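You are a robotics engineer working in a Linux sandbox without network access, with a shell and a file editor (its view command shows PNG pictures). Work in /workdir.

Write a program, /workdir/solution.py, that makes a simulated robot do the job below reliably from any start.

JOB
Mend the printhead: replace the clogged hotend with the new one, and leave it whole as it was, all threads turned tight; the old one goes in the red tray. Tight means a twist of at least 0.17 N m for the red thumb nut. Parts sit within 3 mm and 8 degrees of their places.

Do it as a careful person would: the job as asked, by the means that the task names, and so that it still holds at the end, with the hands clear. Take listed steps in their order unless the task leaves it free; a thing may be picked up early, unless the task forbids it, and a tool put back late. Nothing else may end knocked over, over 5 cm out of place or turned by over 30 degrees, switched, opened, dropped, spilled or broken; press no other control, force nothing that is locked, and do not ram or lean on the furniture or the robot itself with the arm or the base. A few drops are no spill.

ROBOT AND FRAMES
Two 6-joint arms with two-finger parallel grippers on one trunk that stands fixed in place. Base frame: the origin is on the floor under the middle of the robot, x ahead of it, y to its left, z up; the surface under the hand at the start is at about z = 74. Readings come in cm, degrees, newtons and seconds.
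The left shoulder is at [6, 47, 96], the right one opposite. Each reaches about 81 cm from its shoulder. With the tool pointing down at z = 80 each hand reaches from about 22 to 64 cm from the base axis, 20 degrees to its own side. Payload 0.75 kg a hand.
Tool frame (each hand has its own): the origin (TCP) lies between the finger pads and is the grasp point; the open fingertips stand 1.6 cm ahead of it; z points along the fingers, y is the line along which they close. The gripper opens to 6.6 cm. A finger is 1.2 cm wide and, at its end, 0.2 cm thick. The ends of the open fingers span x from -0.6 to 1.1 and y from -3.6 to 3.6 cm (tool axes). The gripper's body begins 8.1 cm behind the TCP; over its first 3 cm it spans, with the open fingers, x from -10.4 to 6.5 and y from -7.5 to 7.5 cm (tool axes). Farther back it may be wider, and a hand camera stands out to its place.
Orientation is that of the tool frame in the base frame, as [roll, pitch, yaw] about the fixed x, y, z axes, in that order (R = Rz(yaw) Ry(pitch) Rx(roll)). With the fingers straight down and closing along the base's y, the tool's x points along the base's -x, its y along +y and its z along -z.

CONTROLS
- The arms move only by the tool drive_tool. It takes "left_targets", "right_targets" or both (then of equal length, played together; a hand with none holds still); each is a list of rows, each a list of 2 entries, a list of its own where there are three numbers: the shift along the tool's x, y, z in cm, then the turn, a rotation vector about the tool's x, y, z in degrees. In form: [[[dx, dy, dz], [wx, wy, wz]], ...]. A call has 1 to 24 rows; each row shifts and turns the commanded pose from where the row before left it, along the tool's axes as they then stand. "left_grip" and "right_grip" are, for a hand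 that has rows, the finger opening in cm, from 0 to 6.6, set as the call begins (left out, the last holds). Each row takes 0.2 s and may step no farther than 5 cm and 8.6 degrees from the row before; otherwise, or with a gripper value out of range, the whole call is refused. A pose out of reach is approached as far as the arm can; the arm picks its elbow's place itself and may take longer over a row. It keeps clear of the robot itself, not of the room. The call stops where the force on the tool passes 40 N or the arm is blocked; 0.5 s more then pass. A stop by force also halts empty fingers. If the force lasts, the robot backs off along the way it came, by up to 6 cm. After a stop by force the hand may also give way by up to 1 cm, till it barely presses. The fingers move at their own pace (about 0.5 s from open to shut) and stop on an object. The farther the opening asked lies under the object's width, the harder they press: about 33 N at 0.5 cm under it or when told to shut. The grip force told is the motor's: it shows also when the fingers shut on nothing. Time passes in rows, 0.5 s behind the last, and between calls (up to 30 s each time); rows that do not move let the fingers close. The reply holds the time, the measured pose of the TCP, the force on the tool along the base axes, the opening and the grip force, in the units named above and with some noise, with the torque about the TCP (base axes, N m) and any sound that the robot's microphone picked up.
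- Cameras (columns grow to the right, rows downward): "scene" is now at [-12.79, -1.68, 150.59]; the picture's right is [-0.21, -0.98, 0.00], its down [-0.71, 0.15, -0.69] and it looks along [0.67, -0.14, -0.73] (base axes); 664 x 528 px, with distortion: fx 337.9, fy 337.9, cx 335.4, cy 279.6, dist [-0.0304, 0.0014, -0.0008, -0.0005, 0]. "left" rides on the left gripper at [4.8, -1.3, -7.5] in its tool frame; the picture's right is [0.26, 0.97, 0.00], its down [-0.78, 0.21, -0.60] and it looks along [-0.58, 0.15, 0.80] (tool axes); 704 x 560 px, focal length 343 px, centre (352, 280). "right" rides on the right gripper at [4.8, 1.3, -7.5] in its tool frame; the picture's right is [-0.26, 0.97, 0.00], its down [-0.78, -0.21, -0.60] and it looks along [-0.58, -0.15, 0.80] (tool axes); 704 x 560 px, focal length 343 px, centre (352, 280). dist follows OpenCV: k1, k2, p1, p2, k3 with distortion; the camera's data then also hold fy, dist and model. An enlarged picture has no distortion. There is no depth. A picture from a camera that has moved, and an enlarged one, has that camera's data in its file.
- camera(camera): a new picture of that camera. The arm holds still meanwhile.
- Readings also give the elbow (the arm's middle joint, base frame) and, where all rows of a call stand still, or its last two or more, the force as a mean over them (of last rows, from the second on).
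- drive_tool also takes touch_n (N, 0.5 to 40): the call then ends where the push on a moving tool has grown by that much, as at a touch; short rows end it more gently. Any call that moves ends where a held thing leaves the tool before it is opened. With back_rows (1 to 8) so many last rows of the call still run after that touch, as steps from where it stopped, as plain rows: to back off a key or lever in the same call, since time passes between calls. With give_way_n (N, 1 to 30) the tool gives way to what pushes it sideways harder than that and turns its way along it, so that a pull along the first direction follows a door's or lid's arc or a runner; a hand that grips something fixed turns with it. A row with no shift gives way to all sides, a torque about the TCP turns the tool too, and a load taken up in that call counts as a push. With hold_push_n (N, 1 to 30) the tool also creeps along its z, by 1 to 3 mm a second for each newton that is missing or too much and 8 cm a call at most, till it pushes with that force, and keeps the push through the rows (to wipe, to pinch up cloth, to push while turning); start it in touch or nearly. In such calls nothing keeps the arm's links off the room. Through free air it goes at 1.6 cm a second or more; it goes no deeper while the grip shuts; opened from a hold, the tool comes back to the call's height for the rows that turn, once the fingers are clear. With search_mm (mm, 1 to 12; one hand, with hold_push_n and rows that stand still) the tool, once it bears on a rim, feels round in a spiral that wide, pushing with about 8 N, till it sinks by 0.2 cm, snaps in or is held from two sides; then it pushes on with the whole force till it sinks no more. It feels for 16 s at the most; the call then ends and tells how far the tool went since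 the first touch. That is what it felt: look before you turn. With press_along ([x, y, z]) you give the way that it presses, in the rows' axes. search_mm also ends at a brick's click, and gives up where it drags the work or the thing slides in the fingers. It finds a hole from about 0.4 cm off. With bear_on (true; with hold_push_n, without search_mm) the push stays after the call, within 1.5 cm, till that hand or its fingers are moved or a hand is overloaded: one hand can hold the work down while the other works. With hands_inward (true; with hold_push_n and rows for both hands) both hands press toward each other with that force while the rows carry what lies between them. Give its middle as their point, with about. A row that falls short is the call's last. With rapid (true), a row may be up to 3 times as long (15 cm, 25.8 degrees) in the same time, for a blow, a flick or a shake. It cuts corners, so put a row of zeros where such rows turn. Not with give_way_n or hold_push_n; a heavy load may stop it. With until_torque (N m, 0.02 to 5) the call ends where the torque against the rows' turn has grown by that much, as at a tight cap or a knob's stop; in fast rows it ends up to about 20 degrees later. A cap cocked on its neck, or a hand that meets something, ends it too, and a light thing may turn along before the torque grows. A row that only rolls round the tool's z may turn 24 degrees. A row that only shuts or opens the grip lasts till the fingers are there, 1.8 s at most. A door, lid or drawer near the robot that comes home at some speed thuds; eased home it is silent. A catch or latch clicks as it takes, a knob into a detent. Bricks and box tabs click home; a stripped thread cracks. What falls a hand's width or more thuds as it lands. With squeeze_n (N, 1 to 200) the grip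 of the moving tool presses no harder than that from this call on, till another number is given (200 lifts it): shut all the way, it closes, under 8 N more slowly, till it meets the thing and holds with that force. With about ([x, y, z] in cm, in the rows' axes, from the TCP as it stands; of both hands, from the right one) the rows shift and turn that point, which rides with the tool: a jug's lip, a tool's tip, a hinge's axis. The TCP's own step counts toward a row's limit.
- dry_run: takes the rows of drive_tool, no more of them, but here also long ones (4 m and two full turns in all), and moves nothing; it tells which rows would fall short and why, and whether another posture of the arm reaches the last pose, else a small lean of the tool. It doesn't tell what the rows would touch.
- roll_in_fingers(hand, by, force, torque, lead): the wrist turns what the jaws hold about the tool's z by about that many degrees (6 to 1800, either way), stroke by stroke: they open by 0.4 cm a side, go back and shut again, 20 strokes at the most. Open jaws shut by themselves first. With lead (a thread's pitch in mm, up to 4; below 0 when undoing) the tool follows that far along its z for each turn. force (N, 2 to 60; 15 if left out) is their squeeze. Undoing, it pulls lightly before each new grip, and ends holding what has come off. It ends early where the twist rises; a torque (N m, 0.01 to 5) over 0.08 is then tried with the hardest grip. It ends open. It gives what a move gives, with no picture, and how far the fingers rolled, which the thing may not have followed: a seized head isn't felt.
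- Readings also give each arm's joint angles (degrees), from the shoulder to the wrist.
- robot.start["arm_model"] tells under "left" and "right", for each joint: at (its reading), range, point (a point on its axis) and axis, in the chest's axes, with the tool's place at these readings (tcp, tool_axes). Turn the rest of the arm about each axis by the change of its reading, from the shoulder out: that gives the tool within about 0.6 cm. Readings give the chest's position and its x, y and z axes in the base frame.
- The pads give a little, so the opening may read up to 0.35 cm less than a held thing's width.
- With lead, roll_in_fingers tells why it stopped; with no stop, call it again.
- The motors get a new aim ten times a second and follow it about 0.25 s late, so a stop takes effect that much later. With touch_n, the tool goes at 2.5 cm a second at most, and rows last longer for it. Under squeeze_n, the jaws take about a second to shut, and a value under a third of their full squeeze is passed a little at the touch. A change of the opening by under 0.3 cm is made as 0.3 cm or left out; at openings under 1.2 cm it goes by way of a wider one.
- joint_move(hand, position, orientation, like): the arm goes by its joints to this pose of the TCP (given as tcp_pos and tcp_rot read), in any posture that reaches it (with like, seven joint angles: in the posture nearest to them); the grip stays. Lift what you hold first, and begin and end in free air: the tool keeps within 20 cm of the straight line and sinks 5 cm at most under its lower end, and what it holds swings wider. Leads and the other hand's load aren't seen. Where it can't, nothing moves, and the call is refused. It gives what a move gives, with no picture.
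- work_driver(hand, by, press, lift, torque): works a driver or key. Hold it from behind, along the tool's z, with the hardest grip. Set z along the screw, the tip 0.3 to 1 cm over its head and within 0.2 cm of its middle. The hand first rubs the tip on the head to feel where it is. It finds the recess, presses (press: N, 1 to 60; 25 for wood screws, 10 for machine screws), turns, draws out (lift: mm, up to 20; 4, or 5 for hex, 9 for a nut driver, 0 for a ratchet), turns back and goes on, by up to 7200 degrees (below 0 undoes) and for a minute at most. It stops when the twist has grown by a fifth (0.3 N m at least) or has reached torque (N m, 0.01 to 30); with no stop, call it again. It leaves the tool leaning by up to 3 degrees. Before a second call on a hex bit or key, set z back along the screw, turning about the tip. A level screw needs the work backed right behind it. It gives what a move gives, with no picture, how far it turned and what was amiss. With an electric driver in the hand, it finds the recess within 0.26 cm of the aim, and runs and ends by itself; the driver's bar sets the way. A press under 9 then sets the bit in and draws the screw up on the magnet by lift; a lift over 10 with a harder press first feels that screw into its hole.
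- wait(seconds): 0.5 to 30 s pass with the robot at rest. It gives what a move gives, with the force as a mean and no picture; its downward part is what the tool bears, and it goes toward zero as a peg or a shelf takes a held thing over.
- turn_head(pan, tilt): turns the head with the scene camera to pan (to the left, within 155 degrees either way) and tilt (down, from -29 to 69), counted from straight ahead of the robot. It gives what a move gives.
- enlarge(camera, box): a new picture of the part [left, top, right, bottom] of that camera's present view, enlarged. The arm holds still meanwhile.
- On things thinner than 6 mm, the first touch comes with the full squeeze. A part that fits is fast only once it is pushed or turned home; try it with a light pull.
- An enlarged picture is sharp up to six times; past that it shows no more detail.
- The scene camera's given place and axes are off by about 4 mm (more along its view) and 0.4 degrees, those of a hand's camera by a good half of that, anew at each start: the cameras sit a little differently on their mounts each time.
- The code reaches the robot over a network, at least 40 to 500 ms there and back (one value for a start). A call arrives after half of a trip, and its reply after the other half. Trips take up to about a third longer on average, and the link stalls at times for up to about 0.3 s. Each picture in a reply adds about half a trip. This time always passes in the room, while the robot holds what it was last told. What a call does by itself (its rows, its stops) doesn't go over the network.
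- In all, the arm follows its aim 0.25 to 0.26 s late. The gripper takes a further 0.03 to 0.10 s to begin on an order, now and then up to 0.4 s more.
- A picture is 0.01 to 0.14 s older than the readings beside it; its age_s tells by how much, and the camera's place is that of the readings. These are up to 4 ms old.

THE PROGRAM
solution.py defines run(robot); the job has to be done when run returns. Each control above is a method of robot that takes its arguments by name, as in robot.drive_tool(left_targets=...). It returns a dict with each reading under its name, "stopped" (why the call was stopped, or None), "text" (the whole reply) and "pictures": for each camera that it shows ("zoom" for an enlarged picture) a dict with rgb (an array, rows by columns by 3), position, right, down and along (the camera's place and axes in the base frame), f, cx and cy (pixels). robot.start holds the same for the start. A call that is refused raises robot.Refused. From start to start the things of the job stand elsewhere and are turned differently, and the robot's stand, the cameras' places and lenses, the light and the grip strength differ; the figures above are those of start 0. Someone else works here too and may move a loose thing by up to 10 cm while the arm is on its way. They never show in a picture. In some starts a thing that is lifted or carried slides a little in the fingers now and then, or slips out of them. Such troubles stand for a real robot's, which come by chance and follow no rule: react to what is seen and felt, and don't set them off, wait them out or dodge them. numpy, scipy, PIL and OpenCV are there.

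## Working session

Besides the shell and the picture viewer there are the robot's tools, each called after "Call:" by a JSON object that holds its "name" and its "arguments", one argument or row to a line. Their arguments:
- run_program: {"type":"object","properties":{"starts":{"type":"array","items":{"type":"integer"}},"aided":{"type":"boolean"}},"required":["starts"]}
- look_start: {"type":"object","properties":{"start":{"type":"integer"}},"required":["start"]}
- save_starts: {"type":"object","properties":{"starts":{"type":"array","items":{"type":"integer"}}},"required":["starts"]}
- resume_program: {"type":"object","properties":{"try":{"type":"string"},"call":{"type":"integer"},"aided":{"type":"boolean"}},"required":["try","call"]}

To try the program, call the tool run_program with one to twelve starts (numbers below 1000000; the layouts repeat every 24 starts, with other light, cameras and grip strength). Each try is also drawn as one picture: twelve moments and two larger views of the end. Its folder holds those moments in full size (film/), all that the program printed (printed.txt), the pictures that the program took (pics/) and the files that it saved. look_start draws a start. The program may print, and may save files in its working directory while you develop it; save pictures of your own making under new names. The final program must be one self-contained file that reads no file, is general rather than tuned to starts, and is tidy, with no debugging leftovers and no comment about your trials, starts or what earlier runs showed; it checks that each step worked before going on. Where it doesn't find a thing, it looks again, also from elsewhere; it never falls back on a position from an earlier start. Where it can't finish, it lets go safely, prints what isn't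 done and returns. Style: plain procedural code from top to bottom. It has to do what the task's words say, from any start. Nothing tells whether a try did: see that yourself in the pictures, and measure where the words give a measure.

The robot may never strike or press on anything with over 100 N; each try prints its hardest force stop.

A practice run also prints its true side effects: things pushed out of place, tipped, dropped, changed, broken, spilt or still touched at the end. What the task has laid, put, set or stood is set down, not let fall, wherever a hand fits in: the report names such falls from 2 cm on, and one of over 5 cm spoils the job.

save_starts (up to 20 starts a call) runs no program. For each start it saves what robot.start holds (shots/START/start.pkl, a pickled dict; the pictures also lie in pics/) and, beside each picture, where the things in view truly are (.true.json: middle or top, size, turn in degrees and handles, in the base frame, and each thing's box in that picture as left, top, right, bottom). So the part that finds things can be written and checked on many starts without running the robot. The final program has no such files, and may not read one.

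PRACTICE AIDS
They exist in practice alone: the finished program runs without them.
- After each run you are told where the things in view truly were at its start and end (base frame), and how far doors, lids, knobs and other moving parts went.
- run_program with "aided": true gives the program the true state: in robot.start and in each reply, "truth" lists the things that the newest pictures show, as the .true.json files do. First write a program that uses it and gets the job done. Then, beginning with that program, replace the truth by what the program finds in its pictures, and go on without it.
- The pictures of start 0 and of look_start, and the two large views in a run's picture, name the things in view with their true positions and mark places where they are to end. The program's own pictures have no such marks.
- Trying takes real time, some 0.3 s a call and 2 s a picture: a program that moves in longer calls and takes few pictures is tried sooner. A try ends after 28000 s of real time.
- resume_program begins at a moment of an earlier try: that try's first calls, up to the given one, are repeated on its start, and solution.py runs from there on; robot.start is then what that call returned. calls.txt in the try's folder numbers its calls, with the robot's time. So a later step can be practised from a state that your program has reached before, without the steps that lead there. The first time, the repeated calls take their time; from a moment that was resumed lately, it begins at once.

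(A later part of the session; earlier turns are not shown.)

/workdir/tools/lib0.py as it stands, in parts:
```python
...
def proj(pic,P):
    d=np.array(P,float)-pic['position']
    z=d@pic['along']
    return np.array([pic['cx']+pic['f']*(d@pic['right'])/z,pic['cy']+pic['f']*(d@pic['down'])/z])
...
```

```bash
mkdir -p /workdir/src; cd /workdir; cat > src/a_geom.py <<'E'
"""Swap the clogged hotend of a printhead for the new one.

Lengths are in cm, angles in degrees; poses are 4 x 4 matrices.  The arms' readings are too rough for
this job, so every part is measured in the hand camera by fitting a small solid model to its edges.
"""
import cv2
import numpy as np
from scipy.spatial import ConvexHull
from scipy.spatial.transform import Rotation

TABLE_Z = 74.0


class GiveUp(Exception):
    """A step could not be done."""


# ---------------------------------------------------------------- poses

def shift(x=0.0, y=0.0, z=0.0):
    T = np.eye(4)
    T[:3, 3] = x, y, z
    return T


def turn(x=0.0, y=0.0, z=0.0):
    T = np.eye(4)
    T[:3, :3] = Rotation.from_rotvec([x, y, z], degrees=True).as_matrix()
    return T


def inv(T):
    return np.linalg.inv(T)


def apply(T, points):
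    return np.asarray(points, float) @ T[:3, :3].T + T[:3, 3]


def rotvec(T):
    return Rotation.from_matrix(T[:3, :3]).as_rotvec(degrees=True)


def heading(v):
    return np.degrees(np.arctan2(v[1], v[0]))


def wrap(angle, period=360.0):
    return (angle + period / 2) % period - period / 2


def norm(v):
    return float(np.linalg.norm(v))


def angle_between(a, b):
    return float(np.degrees(np.arccos(np.clip(np.dot(a, b) / norm(a) / norm(b), -1, 1))))


def turn_onto(a, b):
    """The smallest turn that takes direction a to direction b."""
    axis = np.cross(a, b)
    return turn(*(axis / max(norm(axis), 1e-12) * angle_between(a, b)))


def moved_to(T, position):
    T = T.copy()
    T[:3, 3] = position
    return T


# ---------------------------------------------------------------- solid models

def solid(points, paint):
    """A convex solid: its planes, and its edges with the two planes that meet in each."""
    points = np.asarray(points, float)
    hull = ConvexHull(points)
    eq = hull.equations
    edges = [np.r_[points[np.delete(corners, k)].ravel(), eq[i], eq[j]]
             for i, (corners, others) in enumerate(zip(hull.simplices, hull.neighbors))
             for k, j in enumerate(others) if j > i and eq[i, :3] @ eq[j, :3] < 0.9999]
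    middle = (points.min(0) + points.max(0)) / 2
    return {"paint": paint, "planes": np.unique(eq.round(5), axis=0), "edges": np.array(edges), "points": points,
            "middle": middle, "radius": np.linalg.norm(points - middle, axis=1).max()}


def box(xs, ys, zs, paint):
    return solid([(x, y, z) for x in xs for y in ys for z in zs], paint)


def post(x, y, zs, radius, paint, sides=24):
    """A cylinder along z."""
    a = np.arange(sides) * 2 * np.pi / sides
    r = radius * 2 / (1 + np.cos(np.pi / sides))
    return solid([(x + r * np.cos(t), y + r * np.sin(t), z) for t in a for z in zs], paint)


def roller(ys, radius, paint, sides=24):
    """A cylinder round the y axis."""
    return solid(post(0, 0, ys, radius, paint, sides)["points"][:, [0, 2, 1]], paint)

E
cat > src/c_vision.py <<'E'

# ---------------------------------------------------------------- pictures

HUES = {"red": (2, 16), "yellow": (45, 17), "blue": (218, 22), "purple": (272, 24)}
PAINTS = list(HUES) + ["plain", "dot", "hole", "finger", "unsure"]
NOTHING = len(PAINTS)


def camera_pose(pic):
    T = np.eye(4)
    T[:3, :3] = Rotation.from_matrix(np.array([pic["right"], pic["down"], pic["along"]]).T).as_matrix()
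    T[:3, 3] = pic["position"]
    return T


def project(pic, points):
    """Pixels of points that are given in the camera's frame."""
    return points[..., :2] / np.maximum(points[..., 2:], 0.1) * pic["f"] + [pic["cx"], pic["cy"]]


def rays(pic, pixels):
    flat = (np.asarray(pixels, float) - [pic["cx"], pic["cy"]]) / pic["f"]
    return np.concatenate([flat, np.ones_like(flat[..., :1])], axis=-1)


def prepare(pic):
    """Add to a picture its smoothed colours and, for each paint, how much every pixel looks like it."""
    if "dist" in pic:
        K = np.array([[pic["f"], 0, pic["cx"]], [0, pic["f"], pic["cy"]], [0, 0, 1]])
        pic = dict(pic, rgb=cv2.undistort(pic["rgb"], K, np.array(pic["dist"], float)))
    rgb = cv2.GaussianBlur(pic["rgb"].astype(np.float32) / 255, (0, 0), 0.8)
    hue = cv2.cvtColor(rgb, cv2.COLOR_RGB2HSV)[..., 0]
    top = rgb.max(2)
    saturation = (top - rgb.min(2)) / (top + 0.06)
    maps = []
    for name, (middle, width) in HUES.items():
        least = 0.12 if name == "purple" else 0.22
        maps.append(np.clip((saturation - least) / 0.14, 0, 1) * np.clip(3 - 2 * np.abs(wrap(hue - middle)) / width, 0, 1))
    return dict(pic, smooth=np.sqrt(rgb), paint=np.dstack(maps).astype(np.float32), pose=camera_pose(pic))


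def sample(image, pixels):
    pixels = pixels.astype(np.float32)
    return cv2.remap(image, pixels[..., 0], pixels[..., 1], cv2.INTER_LINEAR, borderMode=cv2.BORDER_REPLICATE)


def in_picture(pic, pixels, margin=0):
    rows, columns = pic["rgb"].shape[:2]
    return (pixels >= margin).all(-1) & (pixels[..., 0] < columns - margin) & (pixels[..., 1] < rows - margin)


def cast(scene, directions):
    """Depth, paint and owner of what rays from the camera meet first; scene lists (model, pose in the camera)."""
    depth = np.full(len(directions), np.inf)
    paint = np.full(len(directions), NOTHING)
    owner = np.full(len(directions), -1)
    for number, (model, T) in enumerate(scene):
        eye, ways = inv(T)[:3, 3], directions @ T[:3, :3]
        units = ways / np.linalg.norm(ways, axis=1, keepdims=True)
        for part in model:
            to_middle = part["middle"] - eye
            near = np.flatnonzero(to_middle @ to_middle - (units @ to_middle) ** 2 < part["radius"] ** 2)
            if not len(near):
                continue
            slope = ways[near] @ part["planes"][:, :3].T + 1e-12
            t = -(part["planes"][:, :3] @ eye + part["planes"][:, 3]) / slope
            enter, leave = np.where(slope < 0, t, 0).max(1), np.where(slope > 0, t, np.inf).min(1)
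            hit = (enter < leave) & (enter < depth[near])
            depth[near[hit]], paint[near[hit]], owner[near[hit]] = enter[hit], PAINTS.index(part["paint"]), number
    return depth, paint, owner


def outline(pic, model, T, others=(), spacing=5.0, creases=False):
    """Visible edge points of a model: the points, their outward normals in the picture and the paints on both sides."""
    eye = np.r_[inv(T)[:3, 3], 1]
    points, ways, middles = [], [], []
    for part in model:
        e = part["edges"]
        front = np.c_[e[:, 6:10] @ eye > 0, e[:, 10:14] @ eye > 0]
        e = e[front.any(1) if creases and len(e) == 12 else front[:, 0] != front[:, 1]]
        ends = [project(pic, apply(T, e[:, k:k + 3])) for k in (0, 3)]
        run = np.r_[0, np.cumsum(np.minimum(np.linalg.norm(ends[1] - ends[0], axis=1), 1500) + 1e-6)]
        at = np.arange(spacing / 2, run[-1], spacing)
        k = np.searchsorted(run, at) - 1
        way = e[k, 3:6] - e[k, :3]
        points.append(e[k, :3] + way * ((at - run[k]) / (run[k + 1] - run[k]))[:, None])
        ways.append(way / np.linalg.norm(way, axis=1, keepdims=True))
        middles.append(np.tile(part["points"].mean(0), (len(k), 1)))
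    points, ways, middles = map(np.concatenate, (points, ways, middles))
    seen = apply(T, points)
    pixels = project(pic, seen)
    keep = in_picture(pic, pixels, 4) & (seen[:, 2] > 1)
    points, ways, middles, seen, pixels = points[keep], ways[keep], middles[keep], seen[keep], pixels[keep]
    normals = (project(pic, apply(T, points + 0.01 * ways)) - pixels)[:, ::-1] * [1, -1]
    normals /= np.linalg.norm(normals, axis=1, keepdims=True) + 1e-12
    normals *= np.sign(((pixels - project(pic, apply(T, middles))) * normals).sum(1, keepdims=True))
    scene = [(model, T)] + list(others)
    depth, paint, owner = (v.reshape(4, -1) for v in cast(
        scene, rays(pic, np.concatenate([pixels + normals * step for step in (-0.2, 0.2, -2, 2)]))))
    keep = (depth[:2].min(0) > seen[:, 2] - 0.03 - 3 * seen[:, 2] / pic["f"]) & (owner[0] == 0) & (paint[0] == paint[2])
    keep &= (paint[1] == paint[3]) & (paint[:2] != PAINTS.index("unsure")).all(0)
    keep &= (paint[1] != PAINTS.index("finger")) | (owner[1] == 0)
    keep &= (paint[0] != paint[1]) | (creases & (paint[0] == PAINTS.index("plain")))
    return points[keep], normals[keep], paint[0, keep], paint[1, keep]


def find_edges(pic, pixels, normals, inner, outer, reach):
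    """For each edge point, how far along its normal the picture has that edge, and how clear it is."""
    steps = np.arange(-reach - 3, reach + 4)
    line = pixels[:, None] + normals[:, None] * steps[:, None]
    colour, paint = sample(pic["smooth"], line), sample(pic["paint"], line)
    paint = np.concatenate([paint, np.zeros(paint.shape[:2] + (NOTHING + 1 - len(HUES),))], axis=2)
    index = np.arange(len(pixels))
    which = paint[index, :, inner] - paint[index, :, outer]
    change = np.linalg.norm(colour[:, 2:] - colour[:, :-2], axis=2)
    step = (which[:, :-6] + which[:, 1:-5] - which[:, 5:-1] - which[:, 6:]) / 2
    brighter = (colour[:, 5:-1] - colour[:, 1:-5]).mean(2)
    dark = np.isin(inner, [PAINTS.index("hole"), PAINTS.index("finger")])[:, None]
    coloured = ((inner < len(HUES)) | (outer < len(HUES)))[:, None]
    light = (inner == PAINTS.index("dot"))[:, None]
    fits = np.where(dark, brighter / 0.08, np.where(coloured, step / 0.7, np.where(light, -brighter, abs(brighter)) / 0.08))
    middle = change[:, 2:-2]
    peak = (middle >= change[:, 1:-3]) & (middle >= change[:, 3:-1]) & in_picture(pic, line[:, 3:-3], 2)
    clear = np.clip(fits, 0, 1) * middle / (middle + 0.04) * peak
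    best = np.argmax(clear * (1 - 0.5 * (steps[3:-3] / (reach + 1)) ** 2), axis=1)
    before, at, after = (change[index, best + k] for k in (1, 2, 3))
    fraction = np.clip((before - after) / (2 * np.minimum(before - 2 * at + after, -1e-6)), -0.5, 0.5)
    return best - reach + fraction, clear[index, best]


def nudge(T, step):
    return T @ shift(*step[:3]) @ turn(*step[3:])


def gap_between(A, B):
    """The step that nudges pose A onto pose B."""
    D = inv(A) @ B
    return np.r_[D[:3, 3], rotvec(D)]


def fit(pic, model, T, spread, others=(), reach=0.5, prior=None, creases=False):
    """Move a model (pose T in the camera's frame) onto its edges in a picture.

    spread tells how far each of its six coordinates may lie from the prior pose, reach how far to search (cm).
    Returns the pose, the share of the expected edge points that were found, and their number.
    """
    prior = T if prior is None else prior
    scale = pic["f"] / max(T[2, 3], 4)
    window, share, count = float(np.clip(reach * scale, 4, 70)), 0.0, 0
    for _ in range(14):
        points, normals, inner, outer = outline(pic, model, T, others, 4 + window / 8, creases)
        if len(points) < 12:
            return T, 0.0, 0
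        pixels = project(pic, apply(T, points))
        offset, clear = find_edges(pic, pixels, normals, inner, outer, int(window))
        found = pixels + normals * offset[:, None]
        slopes = np.stack([((project(pic, apply(nudge(T, step), points)) - pixels) * normals).sum(1) * 1000
                           for step in np.eye(6) / 1000], axis=1)
        stiffness = np.diag(1 / np.square(spread))
        width = max(window / 3, 1.0)
        for _ in range(4):
            miss = ((found - project(pic, apply(T, points))) * normals).sum(1)
            weight = clear * (clear > 0.12) / (1 + (miss / width) ** 2) ** 2 / (2 * width) ** 2
            T = nudge(T, np.linalg.solve(slopes.T @ (slopes * weight[:, None]) + stiffness,
                                         slopes.T @ (weight * miss) - stiffness @ gap_between(prior, T)))
        miss = ((found - project(pic, apply(T, points))) * normals).sum(1)
        good = (clear > 0.12) & (abs(miss) < max(1.5, 0.035 * scale))
        share, count = float(good.mean()), int(good.sum())
        moved = np.abs(project(pic, apply(T, points)) - pixels).max()
        if window <= 4 and moved < 0.4:
            break
        window = max(4.0, min(window, max(window * 0.55, moved)))
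    return T, share, count

E
cat > src/b_models.py <<'E'

def head_model(m):
    parts = [box((-6.5, 6.5), (-5.8, 5.8), (0, m['bz']), "unsure"),
             box((-m['px'], m['px']), (m['pF'], m['pB']), (m['p0'], m['pz']), "purple"),
             box((-1.6, 1.6), (2.2, 5.6), (m['pz'], 4.4), "unsure"), box((-3.1, 3.1), (0.9, 1.9), (m['pz'], 4.3), "unsure")]
    for side in (-1, 1):
        parts += [post(side * m['dx'], y, (m['pz'], m['dz']), m['dr'], "dot", 16) for y in (m['dF'], m['dB'])]
        parts += [post(side * 3.1, m['ny'], (m['pz'], 4.8), 0.8, "purple")]
    return parts

M0 = dict(bz=1.0, p0=1.0, px=4.4, pF=-4.43, pB=5.62, pz=1.6, dx=3.74, dF=-3.76, dB=4.94, dz=1.7, dr=0.26, ny=1.35)
HEAD = head_model(M0)
LID = [box((-1.7, 1.7), (-2.9, 0.6), (1.7, 6.6), "unsure"), box((-4.2, 4.2), (0.3, 2.4), (4.7, 5.5), "unsure"),
       box((-1.2, 1.2), (-4.2, -2), (1.6, 4.5), "unsure"), post(3.1, 1.35, (5, 7.8), 1.3, "unsure"), post(-3.1, 1.35, (5, 7.8), 1.3, "unsure")]
E
cat > tools/vis.py <<'E'
import sys,pickle,numpy as np,cv2
np.set_printoptions(precision=2,suppress=True,linewidth=200)
import glob
for f in sorted(glob.glob('/workdir/src/[a-y]_*.py')): exec(compile(open(f).read(),f,'exec'))
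def load(n):
    d=pickle.load(open(n if n.endswith('.pkl') else '/workdir/runs/'+n+'.pkl','rb')); return d,prepare(d['pic'])
def draw(pic,items,out=None,sc=1,gamma=0.8,creases=False):
    im=((pic['rgb'][:,:,::-1]/255.)**gamma*255).astype(np.uint8).copy()
    if sc!=1: im=cv2.resize(im,None,fx=sc,fy=sc,interpolation=cv2.INTER_CUBIC)
    for model,T,others in items:
        P,n,i,o=outline(pic,model,T,others,4,creases)
        if not len(P): continue
        u=project(pic,apply(T,P)); off,cl=find_edges(pic,u,n,i,o,4)
        for a,b,c in zip(u,off,cl):
            cv2.circle(im,tuple(np.round((a+0.5)*sc*16-8).astype(int)),14,(0,255,0) if abs(b)<1.5 and c>0.12 else (255,255,0) if c>0.12 else (255,0,255),-1,cv2.LINE_AA,4)
    if out: cv2.imwrite(out,im)
    return im
def wire(pic,model,T,im=None,col=(0,255,0)):
    if im is None: im=((pic['rgb'][:,:,::-1]/255.)**0.7*255).astype(np.uint8).copy()
    eye=np.r_[inv(T)[:3,3],1]
    for p in model:
        e=p['edges']; fr=np.c_[e[:,6:10]@eye>0,e[:,10:14]@eye>0]; e=e[fr.any(1) if len(e)<=18 else fr[:,0]!=fr[:,1]]
        for x in e:
            X=apply(T,x[:6].reshape(2,3))
            if (X[:,2]>0.5).all():
                u=project(pic,X); cv2.line(im,tuple((u[0]*16).astype(int)),tuple((u[1]*16).astype(int)),col,1,cv2.LINE_AA,4)
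    return im
def grid(ims,cols,out='/workdir/view/a.png',sc=1):
    h=max(i.shape[0] for i in ims);w=max(i.shape[1] for i in ims)
    W=np.zeros((h*((len(ims)+cols-1)//cols),w*cols,3),np.uint8)
    for k,i in enumerate(ims): W[h*(k//cols):h*(k//cols)+i.shape[0],w*(k%cols):w*(k%cols)+i.shape[1]]=i
    if sc!=1: W=cv2.resize(W,None,fx=sc,fy=sc,interpolation=cv2.INTER_AREA)
    cv2.imwrite(out,W)
E
cat > tools/t1.py <<'E'
exec(open('/workdir/tools/vis.py').read())
import time
W=shift(38.2,3.9,74)@turn(z=-51)
ims=[]
for k in range(13):
    d,pic=load('004_start1/a%02d'%k)
    T0=inv(pic['pose'])@W
    t=time.time()
    T=T0
    for it in range(2): T,sh,n=fit(pic,HEAD,T,[2,2,2,6,6,6],[(LID,T)],reach=1.5 if it==0 else 0.3,prior=T0)
    tool=np.eye(4);tool[:3,:3]=Rotation.from_euler('xyz',d['left_tcp_rot'],degrees=True).as_matrix();tool[:3,3]=d['left_tcp_pos']
    true=W@inv(T)@inv(pic['pose'])@tool
    print(k,round(sh,2),n,round(time.time()-t,2),'true-read pos',true[:3,3]-tool[:3,3],'rot(tool axes)',gap_between(tool,true)[3:])
    if k in(0,4): ims.append(draw(pic,[(HEAD,T,[(LID,T)])]))
grid(ims,2)
E
python3 tools/t1.py
```

```text
0 0.96 43 0.05 true-read pos [-0.15 -0.1  -0.06] rot(tool axes) [ 1.05 -1.42 -4.08]
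1 0.96 43 0.04 true-read pos [-0.15 -0.08 -0.02] rot(tool axes) [ 1.04 -1.38 -4.05]
2 0.95 42 0.04 true-read pos [-0.15 -0.17 -0.02] rot(tool axes) [ 0.94 -1.25 -4.05]
3 0.93 40 0.05 true-read pos [-0.14 -0.02 -0.04] rot(tool axes) [ 1.51 -1.27 -3.89]
4 0.93 42 0.05 true-read pos [-0.18 -0.08 -0.02] rot(tool axes) [ 1.24 -1.43 -3.94]
5 0.93 42 0.05 true-read pos [-0.13 -0.12 -0.01] rot(tool axes) [ 1.07 -1.27 -4.04]
6 0.95 42 0.05 true-read pos [ 0.02 -0.23 -0.01] rot(tool axes) [ 0.34 -0.92 -4.37]
7 0.98 43 0.04 true-read pos [-0.18 -0.09 -0.02] rot(tool axes) [ 1.17 -1.42 -3.93]
8 0.95 42 0.05 true-read pos [-0.09 -0.12 -0.  ] rot(tool axes) [ 0.94 -1.15 -4.16]
9 0.95 42 0.05 true-read pos [-0.16 -0.09 -0.02] rot(tool axes) [ 1.15 -1.4  -3.98]
10 0.96 43 0.04 true-read pos [-0.11 -0.13 -0.03] rot(tool axes) [ 0.92 -1.33 -4.1 ]
11 0.95 42 0.04 true-read pos [-0.13 -0.12 -0.03] rot(tool axes) [ 0.98 -1.29 -4.08]
12 0.95 42 0.05 true-read pos [-0.13 -0.15 -0.02] rot(tool axes) [ 0.93 -1.3  -4.16]
```

View /workdir/view/a.png

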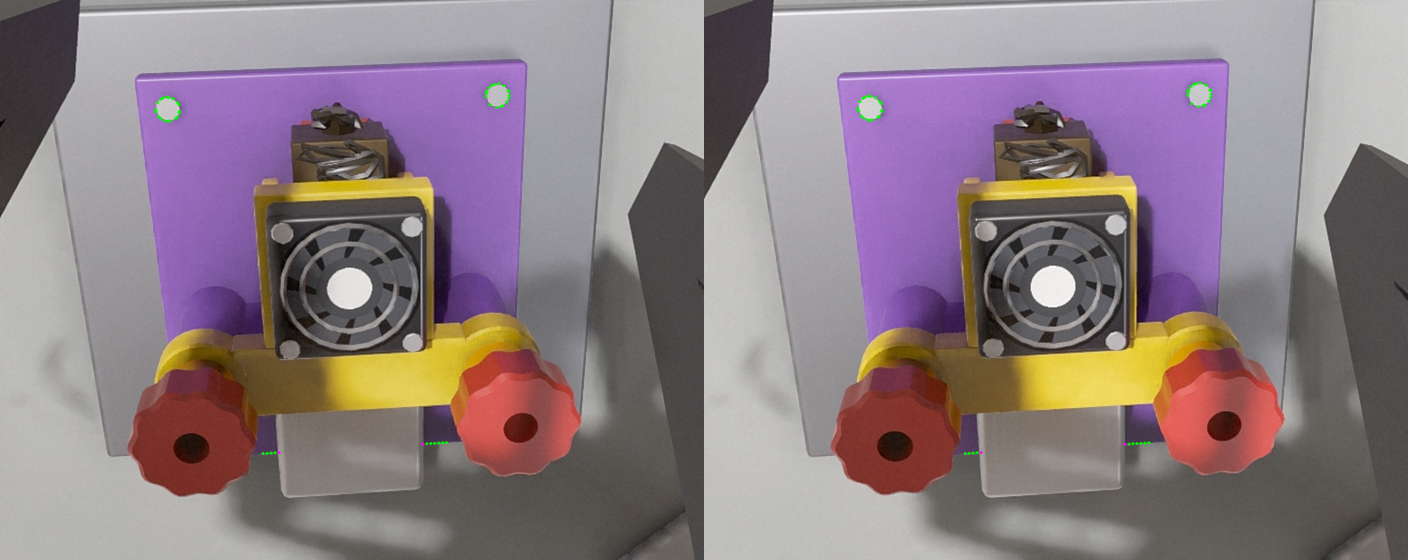

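```bash
cd /workdir; cat >> tools/vis.py <<'E'
from scipy.optimize import least_squares
def refine(maker,m,keys,views,spread,rounds=3,reach=4,creases=False,verbose=True,mw=0.3):
    """views: list of dict(pic,T,others(T)->list,prior,arg)"""
    m=dict(m); m00=np.array([m[k] for k in keys])
    mk=lambda m,v: maker(m,*v.get('arg',()))
    for rd in range(rounds):
        H=np.diag(np.ones(len(keys))/mw**2); g=-H@(np.array([m[k] for k in keys])-m00); allr=[]
        cache={}
        for v in views:
            a=v.get('arg',())
            if a not in cache: cache[a]=(mk(m,v),[np.concatenate([p['points'] for p in mk(dict(m,**{k:m[k]+0.01}),v)]) for k in keys])
            model,dV=cache[a]; V=np.concatenate([p['points'] for p in model])
            pic=v['pic']; oth=v.get('others',lambda T:[])
            T,sh,n=fit(pic,model,v['T'],spread,oth(v['T']),reach=0.15,prior=v.get('prior'),creases=creases); v['T']=T; v['share']=sh
            P,N,i,o=outline(pic,model,T,oth(T),4,creases)
            if len(P)<10: continue
            u=project(pic,apply(T,P)); off,cl=find_edges(pic,u,N,i,o,reach)
            E=np.concatenate([p['edges'][:,:6] for p in model]); base=np.concatenate([[sum(len(q['points']) for q in model[:k])]*len(p['edges']) for k,p in enumerate(model)]); own=np.concatenate([[k]*len(p['edges']) for k,p in enumerate(model)])
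            d=E[:,3:]-E[:,:3]; t=np.clip(((P[:,None]-E[None,:,:3])*d).sum(2)/(d*d).sum(1),0,1)
            dist=np.linalg.norm(E[None,:,:3]+t[...,None]*d-P[:,None],axis=2); e=dist.argmin(1); t=t[np.arange(len(P)),e]
            ia=np.array([base[k]+np.linalg.norm(model[own[k]]['points']-E[k,:3],axis=1).argmin() for k in e]); ib=np.array([base[k]+np.linalg.norm(model[own[k]]['points']-E[k,3:],axis=1).argmin() for k in e])
            Jm=np.stack([((project(pic,apply(T,W[ia]*(1-t[:,None])+W[ib]*t[:,None]))-u)*N).sum(1)*100 for W in dV],1)
            Jp=np.stack([((project(pic,apply(nudge(T,s),P))-u)*N).sum(1)*1000 for s in np.eye(6)/1000],1)
            w=cl*(cl>0.12)/(1+(off/(reach/2.5))**2)**2/4
            S=np.diag(1/np.square(spread)); pr=gap_between(v.get('prior',T) if v.get('prior') is not None else T,T)
            A=Jp.T@(Jp*w[:,None])+S; B=Jp.T@(Jm*w[:,None]); gp=Jp.T@(w*off)-S@pr
            H+=Jm.T@(Jm*w[:,None])-B.T@np.linalg.solve(A,B); g+=Jm.T@(w*off)-B.T@np.linalg.solve(A,gp); allr+=list(off[cl>0.12])
        st=np.linalg.solve(H,g)
        for k,s in zip(keys,st): m[k]+=s
        if verbose and rd==rounds-1:
            sd=np.sqrt(np.diag(np.linalg.inv(H)))
            print('med',round(float(np.median(np.abs(allr))),2),'share',round(float(np.mean([v['share'] for v in views])),2),' '.join('%s=%.3f(%d)'%(k,m[k],s*1000) for k,s in zip(keys,sd)))
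    return m
def tool_of(d,h):
    T=np.eye(4);T[:3,:3]=Rotation.from_euler('xyz',d[h+'_tcp_rot'],degrees=True).as_matrix();T[:3,3]=d[h+'_tcp_pos'];return T
E
cat > tools/t2.py <<'E'
exec(open('/workdir/tools/vis.py').read())
def fingers(m,gap):
    parts=[]
    for s in(-1,1):
        g=gap/2
        pts=[(m['xa'],m['y0'],m['z0']),(m['xb'],m['y0'],m['z0']),(m['xa'],m['y0']+m['t0'],m['z0']),(m['xb'],m['y0']+m['t0'],m['z0']),
             (m['xc'],m['y1'],-2),(m['xd'],m['y1'],-2),(m['xc'],m['y1']+m['t1'],-2),(m['xd'],m['y1']+m['t1'],-2)]
        parts.append(solid([(x,s*(g+y),z) for x,y,z in pts],'finger'))
    return parts
def roots(gap):
    return [box((-4,4),(s*(gap/2),s*(gap/2+4)),(-6,-1.9),'unsure') for s in(-1,1)]
m=dict(xa=0.9,xb=-0.1,y0=0.05,z0=1.9,t0=0.1,xc=1.7,xd=-1.3,y1=0.5,t1=1.5)
views=[];mounts={'left':[],'right':[]}
for s in range(24):
    d=pickle.load(open(f'/workdir/shots/{s}/start.pkl','rb'))
    for h in('left','right'):
        pic=prepare(d['pictures'][h]); mounts[h].append(inv(tool_of(d,h))@pic['pose'])
        views.append(dict(pic=pic,h=h,s=s,arg=(6.6,),others=lambda T:[(roots(6.6),T)]))
for h in mounts:
    M=np.array(mounts[h]);R=Rotation.from_matrix(M[:,:3,:3]).mean();T=np.eye(4);T[:3,:3]=R.as_matrix();T[:3,3]=M[:,:3,3].mean(0);mounts[h]=T
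    print(h,np.round(T[:3,3],3).tolist(),np.round(R.as_rotvec(degrees=True),2).tolist(),np.round(T[:3,:3].T,4).tolist())
sp=[.25,.25,.25,.25,.25,.25]
for v in views:
    v['prior']=inv(mounts[v['h']]); v['T']=fit(v['pic'],fingers(m,6.6),v['prior'],sp,v['others'](v['prior']),reach=0.6)[0]
for r in (12,8,4,4):
    m=refine(fingers,m,['xa','xb','y0','z0','xc','xd','y1','t1'],views,sp,reach=r,rounds=2)
G=np.array([gap_between(v['prior'],v['T']) for v in views]);print(G.mean(0),G.std(0),np.round([v['share'] for v in views],2))
grid([draw(v['pic'],[(fingers(m,6.6),v['T'],v['others'](v['T']))])[120:420] for v in views[:4]],2)
E
python3 tools/t2.py
```

```text
left [4.811, -1.251, -7.5] [-31.17, -23.98, 72.45] [[0.2558, 0.9667, -0.0002], [-0.7757, 0.2052, -0.5969], [-0.577, 0.1528, 0.8023]]
right [4.85, 1.259, -7.506] [-25.7, -33.36, 100.81] [[-0.2562, 0.9666, -0.0003], [-0.7756, -0.2058, -0.5968], [-0.5769, -0.1526, 0.8024]]
med 0.12 share 0.93 xa=0.971(69) xb=-0.015(84) y0=-0.040(54) z0=1.512(151) xc=1.550(63) xd=-1.247(132) y1=0.290(67) t1=1.825(177)
med 0.11 share 0.93 xa=1.014(68) xb=0.039(83) y0=-0.080(54) z0=1.403(150) xc=1.560(64) xd=-1.158(132) y1=0.243(67) t1=1.817(176)
med 0.11 share 0.93 xa=1.035(68) xb=0.066(83) y0=-0.098(54) z0=1.356(150) xc=1.580(64) xd=-1.114(132) y1=0.220(67) t1=1.763(175)
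med 0.11 share 0.93 xa=1.050(68) xb=0.086(83) y0=-0.111(54) z0=1.319(150) xc=1.595(63) xd=-1.081(132) y1=0.204(67) t1=1.727(172)
[ 0.    0.02 -0.    0.    0.   -0.01] [0.16 0.15 0.2  0.04 0.01 0.07] [1.   1.   0.92 0.99 0.9  0.89 0.91 0.97 0.55 1.   0.88 1.   0.81 0.93 0.93 0.95 1.   1.   0.91 0.99 0.87 0.99 0.91 1.   0.62 1.   0.99 1.   1.   1.   1.   1.   1.   1.   1.   0.98 1.   0.79 1.
 0.97 1.   0.97 0.32 1.   0.83 0.97 0.89 1.  ]
```

View /workdir/view/a.png

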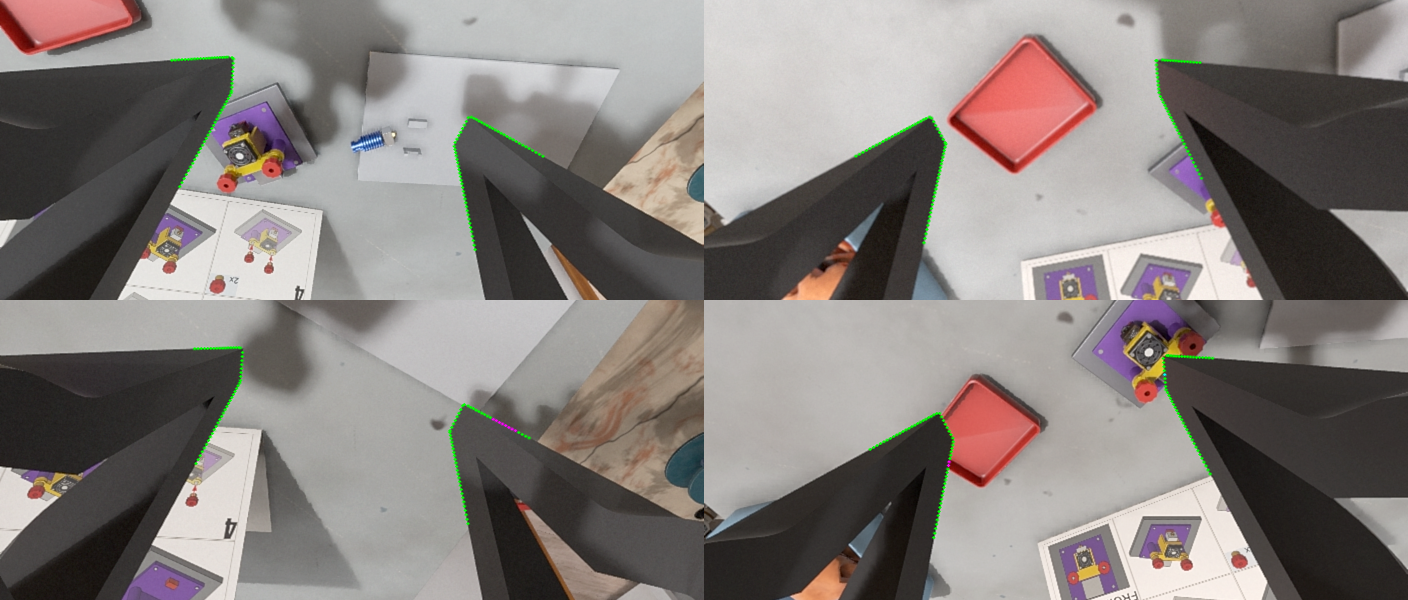

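```bash
cd /workdir; sed -i "s/m=refine(fingers,m,\['xa','xb','y0','z0','xc','xd','y1','t1'\]/m=refine(fingers,m,['xa','xb','z0','xc','xd','y1','t1']/; s/y0=0.05,z0=1.9/y0=0.04,z0=1.7/" tools/t2.py; cat >> tools/t2.py <<'E'
T=inv(mounts['left'])
for g in (66,40,24,10):
    d,pic=load('004_start1/g%d'%g);gap=d['left_finger_gap']
    T1,sh,n=fit(pic,fingers(m,gap),T,sp,[(roots(gap),T)],reach=0.6,prior=T);print(g,gap_between(T,T1),sh)
print(gap_between(views[2]['prior'],views[2]['T']))
E
python3 tools/t2.py | tail -9
cat > src/b_models.py <<'E'

def head_model(m):
    parts = [box((-m['px'], m['px']), (m['pF'], m['pB']), (m['p0'], m['pz']), "purple"),
             box((-1.6, 1.6), (2.2, 5.6), (m['pz'], 4.4), "unsure"), box((-3.1, 3.1), (0.9, 1.9), (m['pz'], 4.3), "unsure")]
    for side in (-1, 1):
        parts += [post(side * m['dx'], y, (m['pz'], m['dz']), m['dr'], "dot", 16) for y in (m['dF'], m['dB'])]
        parts += [post(side * 3.1, m['ny'], (m['pz'], m['cz0']), m['pr'], "purple")]
    return parts

def cover_model(m):
    ny, hy = m['ny'], m['hy']
    parts = [box((-3.1, 3.1), (ny - m['bw'], ny + m['bw']), (m['cz0'], m['cz1']), "yellow"),
             box((-m['cx'], m['cx']), (m['cF'], m['cB']), (m['tz0'], m['tz1']), "yellow"),
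             box((-m['fw'], m['fw']), (hy - m['fw'], hy + m['fw']), (m['tz1'], m['fz']), "plain"),
             post(0, hy, (m['fz'], m['hz']), m['hr'], "dot")]
    for side in (-1, 1):
        parts += [post(side * 3.1, ny, (m['cz0'], m['ez1']), m['er'], "yellow"),
                  box((side * m['wx0'], side * m['wx1']), (m['wF'], m['wB']), (m['wz'], m['tz0']), "yellow")]
        parts += [post(side * m['f'], hy + k * m['f'], (m['fz'], m['sz']), m['sr'], "dot", 12) for k in (-1, 1)]
    return parts

def nut_model(m, x=0, y=0, z=0):
    return [post(x, y, (z + m['kz0'], z + m['kz1']), m['kr'], "red"), post(x, y, (z, z + m['kz0']), m['nr'], "yellow"),
            post(x, y, (z + m['kz1'] - 0.01, z + m['kz1'] + 0.003), m['holer'], "hole", 16)]

def whole_model(m):
    return head_model(m) + cover_model(m) + nut_model(m, 3.1, m['ny'], m['nz']) + nut_model(m, -3.1, m['ny'], m['nz']) + [box((-1.0, 1.0), (-4.3, -2), (1.6, 4.4), "unsure")]

M0 = dict(p0=1.0, px=4.4, pF=-4.43, pB=5.62, pz=1.6, dx=3.74, dF=-3.76, dB=4.94, dz=1.7, dr=0.26, ny=1.35, pr=0.8,
          hy=-1.17, bw=0.8, cz0=4.8, cz1=5.3, ez1=5.4, er=1.0, cx=1.65, cF=-2.8, cB=0.55, tz0=4.9, tz1=5.4, fw=1.5, fz=6.35, hz=6.4, hr=0.5,
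          wx0=1.3, wx1=1.6, wF=-2.6, wB=0.4, wz=1.8, f=1.2, sz=6.45, sr=0.2, nz=5.4, kz0=1.1, kz1=2.3, kr=1.15, nr=0.7, holer=0.3)
E
cat > tools/t3.py <<'E'
exec(open('/workdir/tools/vis.py').read())
views=[]
for run,W,names in (('004_start1',shift(38.2,3.9,74)@turn(z=-51),['a00','a05','b00','b01','b02','b03','b04']),('003_start6',shift(44.9,5,74)@turn(z=-109),['ph0','ph1','ph2','ph_scene'])):
    for n in names:
        d,pic=load(run+'/'+n);T0=inv(pic['pose'])@W
        T,sh,c=fit(pic,whole_model(M0),T0,[2,2,2,6,6,6],reach=2)
        print(n,sh,c)
        if sh>0.3: views.append(dict(pic=pic,T=T))
m=M0;keys=[k for k in m if k not in('kz1','pF','nz')]
for r in (12,8,5,4): m=refine(whole_model,m,keys,views,[2,2,2,6,6,6],reach=r,rounds=2,verbose=r==4,mw=0.15)
pickle.dump(m,open('/workdir/view/m.pkl','wb'))
grid([draw(views[k]['pic'],[(whole_model(m),views[k]['T'],[])]) for k in (0,-4,-3,-1)],2)
E
python3 tools/t3.py
```

```text
med 0.11 share 0.94 xa=0.873(35) xb=-0.137(35) z0=1.723(36) xc=1.481(60) xd=-1.438(49) y1=0.388(17) t1=1.948(185)
med 0.11 share 0.94 xa=0.873(35) xb=-0.137(35) z0=1.723(36) xc=1.480(60) xd=-1.438(49) y1=0.388(17) t1=1.950(185)
[-0.    0.02 -0.    0.    0.   -0.01] [0.18 0.15 0.22 0.04 0.01 0.07] [1.   1.   0.92 0.98 0.9  0.91 0.91 0.96 0.78 1.   0.87 1.   0.81 0.94 0.94 0.94 1.   1.   0.93 0.99 0.88 0.98 0.9  1.   0.61 0.99 0.99 1.   1.   1.   1.   1.   1.   1.   1.   0.97 1.   0.79 1.
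 0.96 0.99 0.96 0.72 1.   0.83 0.98 0.89 1.  ]
66 [ 0.08 -0.04  0.23 -0.05 -0.01  0.1 ] 0.8888888888888888
40 [ 0.05 -0.03  0.3  -0.03  0.01  0.05] 0.9866666666666667
24 [ 0.13 -0.09  0.09  0.01  0.   -0.01] 1.0
10 [ 0.  0.  0.  0. -0. -0.] 0.0
[ 0.07 -0.04  0.27 -0.04  0.    0.07]
a00 0.576271186440678 442
a05 0.5635430038510911 439
b00 0.6882640586797066 563
b01 0.6240786240786241 508
b02 0.6338028169014085 495
b03 0.6365853658536585 522
b04 0.5815147625160462 453
ph0 0.5490196078431373 364
ph1 0.5542347696879644 373
ph2 0.5155709342560554 298
ph_scene 0.7459016393442623 273
med 0.32 share 0.85 p0=1.232(20) px=4.369(5) pB=5.494(12) pz=1.808(19) dx=3.694(5) dF=-3.758(6) dB=4.829(11) dz=1.971(21) dr=0.243(3) ny=1.330(8) pr=0.780(28) hy=-1.173(7) bw=0.806(4) cz0=4.676(14) cz1=5.388(16) ez1=5.395(33) er=0.994(5) cx=1.732(3) cF=-2.754(9) cB=0.550(150) tz0=4.626(30) tz1=5.485(12) fw=1.471(2) fz=6.379(9) hz=6.452(14) hr=0.423(3) wx0=1.136(41) wx1=1.723(14) wF=-2.057(19) wB=0.417(35) wz=1.728(148) f=1.201(2) sz=6.525(12) sr=0.186(2) kz0=1.317(11) kr=1.135(2) nr=0.700(150) holer=0.328(2)
```

View /workdir/view/a.png

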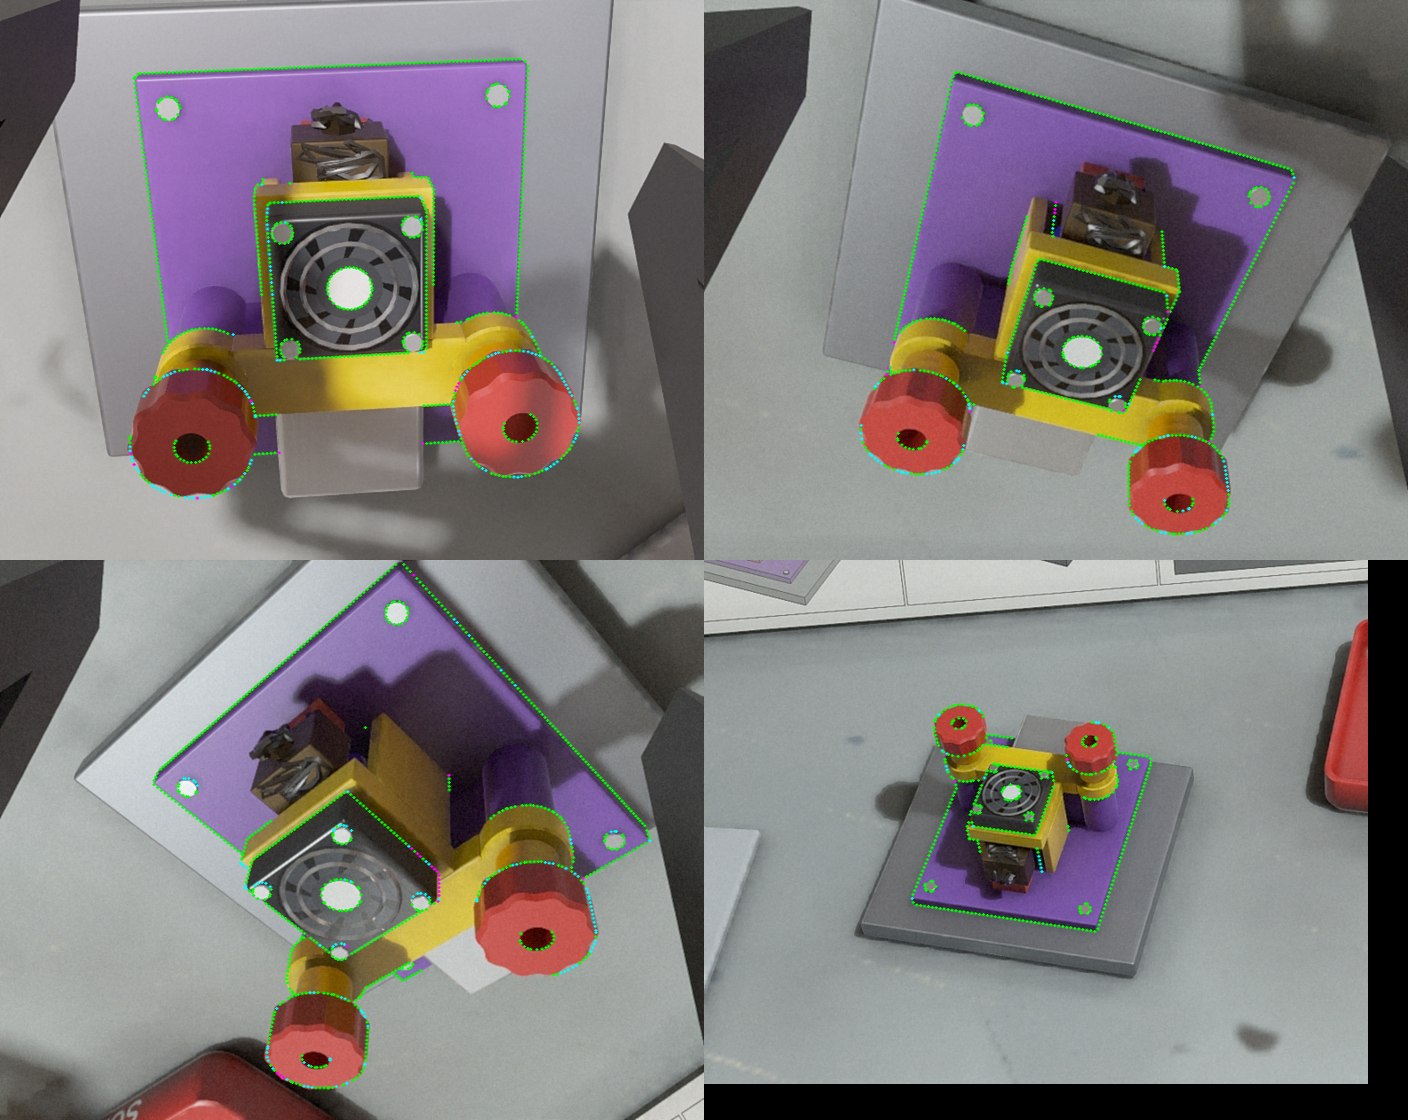

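```bash
cd /workdir; sed -i "s/post(side \* m\['dx'\], y, (m\['pz'\], m\['dz'\])/post(side * m['dx'], y, (m['dz'] - 0.02, m['dz'])/; s/(m\['fz'\], m\['sz'\]), m\['sr'\]/(m['sz'] - 0.02, m['sz']), m['sr']/; s/(m\['fz'\], m\['hz'\]), m\['hr'\]/(m['hz'] - 0.02, m['hz']), m['hr']/" src/b_models.py; python3 tools/t3.py | tail -1
cat > tools/t1.py <<'E'
exec(open('/workdir/tools/vis.py').read())
m=pickle.load(open('/workdir/view/m.pkl','rb'));model=whole_model(m)
def go(run,W,names):
  for n in names:
    d,pic=load(run+'/'+n)
    T0=inv(pic['pose'])@W
    T,sh,c=fit(pic,model,T0,[2,2,2,6,6,6],reach=1.5)
    mount=moved_to(turn(-31.17,-23.98,72.45),[4.83,-1.255,-7.5])
    tool=pic['pose']@inv(mount)
    true=W@inv(T)@inv(mount)
    print(n,round(sh,2),c,'true-read pos',true[:3,3]-tool[:3,3],'rot(base axes)',rotvec(true@inv(tool)),d.get('left_joint angles'))
go('004_start1',shift(38.2,3.9,74)@turn(z=-51),['a%02d'%k for k in range(13)]+['b%02d'%k for k in range(6)])
go('003_start6',shift(44.9,5,74)@turn(z=-109),['ph0','ph1','ph2'])
E
python3 tools/t1.py
```

```text
med 0.24 share 0.86 p0=1.246(20) px=4.384(5) pB=5.527(12) pz=1.749(20) dx=3.698(4) dF=-3.748(6) dB=4.848(11) dz=1.911(17) dr=0.256(2) ny=1.351(8) pr=0.778(28) hy=-1.151(7) bw=0.807(5) cz0=4.670(15) cz1=5.368(17) ez1=5.372(35) er=0.997(5) cx=1.732(3) cF=-2.736(10) cB=0.550(150) tz0=4.625(31) tz1=5.528(12) fw=1.485(2) fz=6.327(10) hz=6.444(10) hr=0.429(2) wx0=1.129(33) wx1=1.741(5) wF=-2.024(11) wB=0.415(32) wz=1.851(25) f=1.200(2) sz=6.503(9) sr=0.198(2) kz0=1.316(11) kr=1.135(2) nr=0.700(150) holer=0.328(2)
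a00 0.85 657 true-read pos [ 0.09 -0.09 -0.04] rot(base axes) [ 0.6  -0.54  4.38] [53.4, 47.0, 0.0, 52.5, 13.7, 85.7, 70.6]
a01 0.83 645 true-read pos [ 0.09 -0.09 -0.03] rot(base axes) [ 0.62 -0.5   4.38] [53.0, 47.4, 0.0, 51.7, 13.9, 85.8, 70.8]
a02 0.83 654 true-read pos [ 0.04 -0.13 -0.03] rot(base axes) [ 0.6  -0.52  4.36] [53.7, 47.4, 0.0, 51.4, 13.8, 86.2, 70.9]
a03 0.83 657 true-read pos [ 0.08 -0.1  -0.04] rot(base axes) [ 0.65 -0.61  4.34] [53.3, 49.3, 0.0, 51.3, 13.9, 86.3, 70.7]
a04 0.83 652 true-read pos [ 0.09 -0.1  -0.03] rot(base axes) [ 0.61 -0.54  4.37] [53.3, 47.6, 0.0, 51.1, 13.9, 86.4, 70.7]
a05 0.83 648 true-read pos [ 0.09 -0.11 -0.02] rot(base axes) [ 0.62 -0.51  4.37] [53.3, 47.6, 0.0, 51.4, 13.8, 86.4, 70.7]
a06 0.83 652 true-read pos [ 0.1  -0.09 -0.01] rot(base axes) [ 0.57 -0.48  4.37] [53.3, 47.6, 0.0, 50.5, 13.8, 86.3, 70.8]
a07 0.83 649 true-read pos [ 0.07 -0.1  -0.02] rot(base axes) [ 0.61 -0.51  4.37] [53.3, 47.6, 0.0, 51.1, 14.2, 86.1, 70.8]
a08 0.84 658 true-read pos [ 0.09 -0.09 -0.03] rot(base axes) [ 0.55 -0.51  4.37] [53.3, 47.7, 0.0, 51.1, 13.3, 86.0, 70.9]
a09 0.84 656 true-read pos [ 0.1  -0.09 -0.02] rot(base axes) [ 0.61 -0.51  4.38] [53.3, 47.7, 0.0, 51.1, 13.8, 86.4, 70.8]
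a10 0.83 656 true-read pos [ 0.09 -0.09 -0.03] rot(base axes) [ 0.54 -0.5   4.37] [53.3, 47.7, 0.0, 51.1, 13.9, 85.4, 70.9]
a11 0.83 644 true-read pos [ 0.08 -0.1  -0.03] rot(base axes) [ 0.58 -0.51  4.37] [53.3, 47.7, 0.0, 51.1, 13.9, 86.1, 71.1]
a12 0.83 653 true-read pos [ 0.08 -0.11 -0.03] rot(base axes) [ 0.6  -0.51  4.38] [53.3, 47.7, 0.0, 51.3, 14.0, 86.0, 70.6]
b00 0.88 703 true-read pos [ 0.11  0.01 -0.08] rot(base axes) [1.28 0.44 4.28] [44.7, 48.7, 0.0, 49.2, 29.2, 86.4, 80.3]
b01 0.82 671 true-read pos [-0.33  0.08  0.1 ] rot(base axes) [-1.16  0.62  3.83] [52.3, 24.7, 0.0, 94.1, 2.8, 32.4, 173.1]
b02 0.85 690 true-read pos [-0.27 -0.02  0.1 ] rot(base axes) [-0.64  0.17  4.06] [52.4, 33.1, 0.0, 76.6, 2.2, 51.6, 173.4]
b03 0.85 678 true-read pos [-0.27 -0.    0.07] rot(base axes) [-0.61  0.16  4.09] [52.0, 33.4, 0.0, 76.2, 2.7, 52.3, 173.4]
b04 0.81 621 true-read pos [-0.24  0.    0.11] rot(base axes) [-0.54  0.28  4.14] [50.4, 33.5, 0.0, 76.4, 5.3, 52.1, 173.5]
b05 0.78 577 true-read pos [-0.22  0.05  0.1 ] rot(base axes) [-0.36  0.43  4.19] [47.4, 33.5, 0.0, 79.5, 11.2, 50.4, 173.5]
ph0 0.89 571 true-read pos [-0.03 -0.14  0.03] rot(base axes) [-2.58  2.53  1.43] None
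ph1 0.86 591 true-read pos [-0.37 -0.15 -0.03] rot(base axes) [-3.09  2.62  1.54] None
ph2 0.85 483 true-read pos [-0.51  0.18 -0.01] rot(base axes) [-2.92  2.77  0.76] None
```

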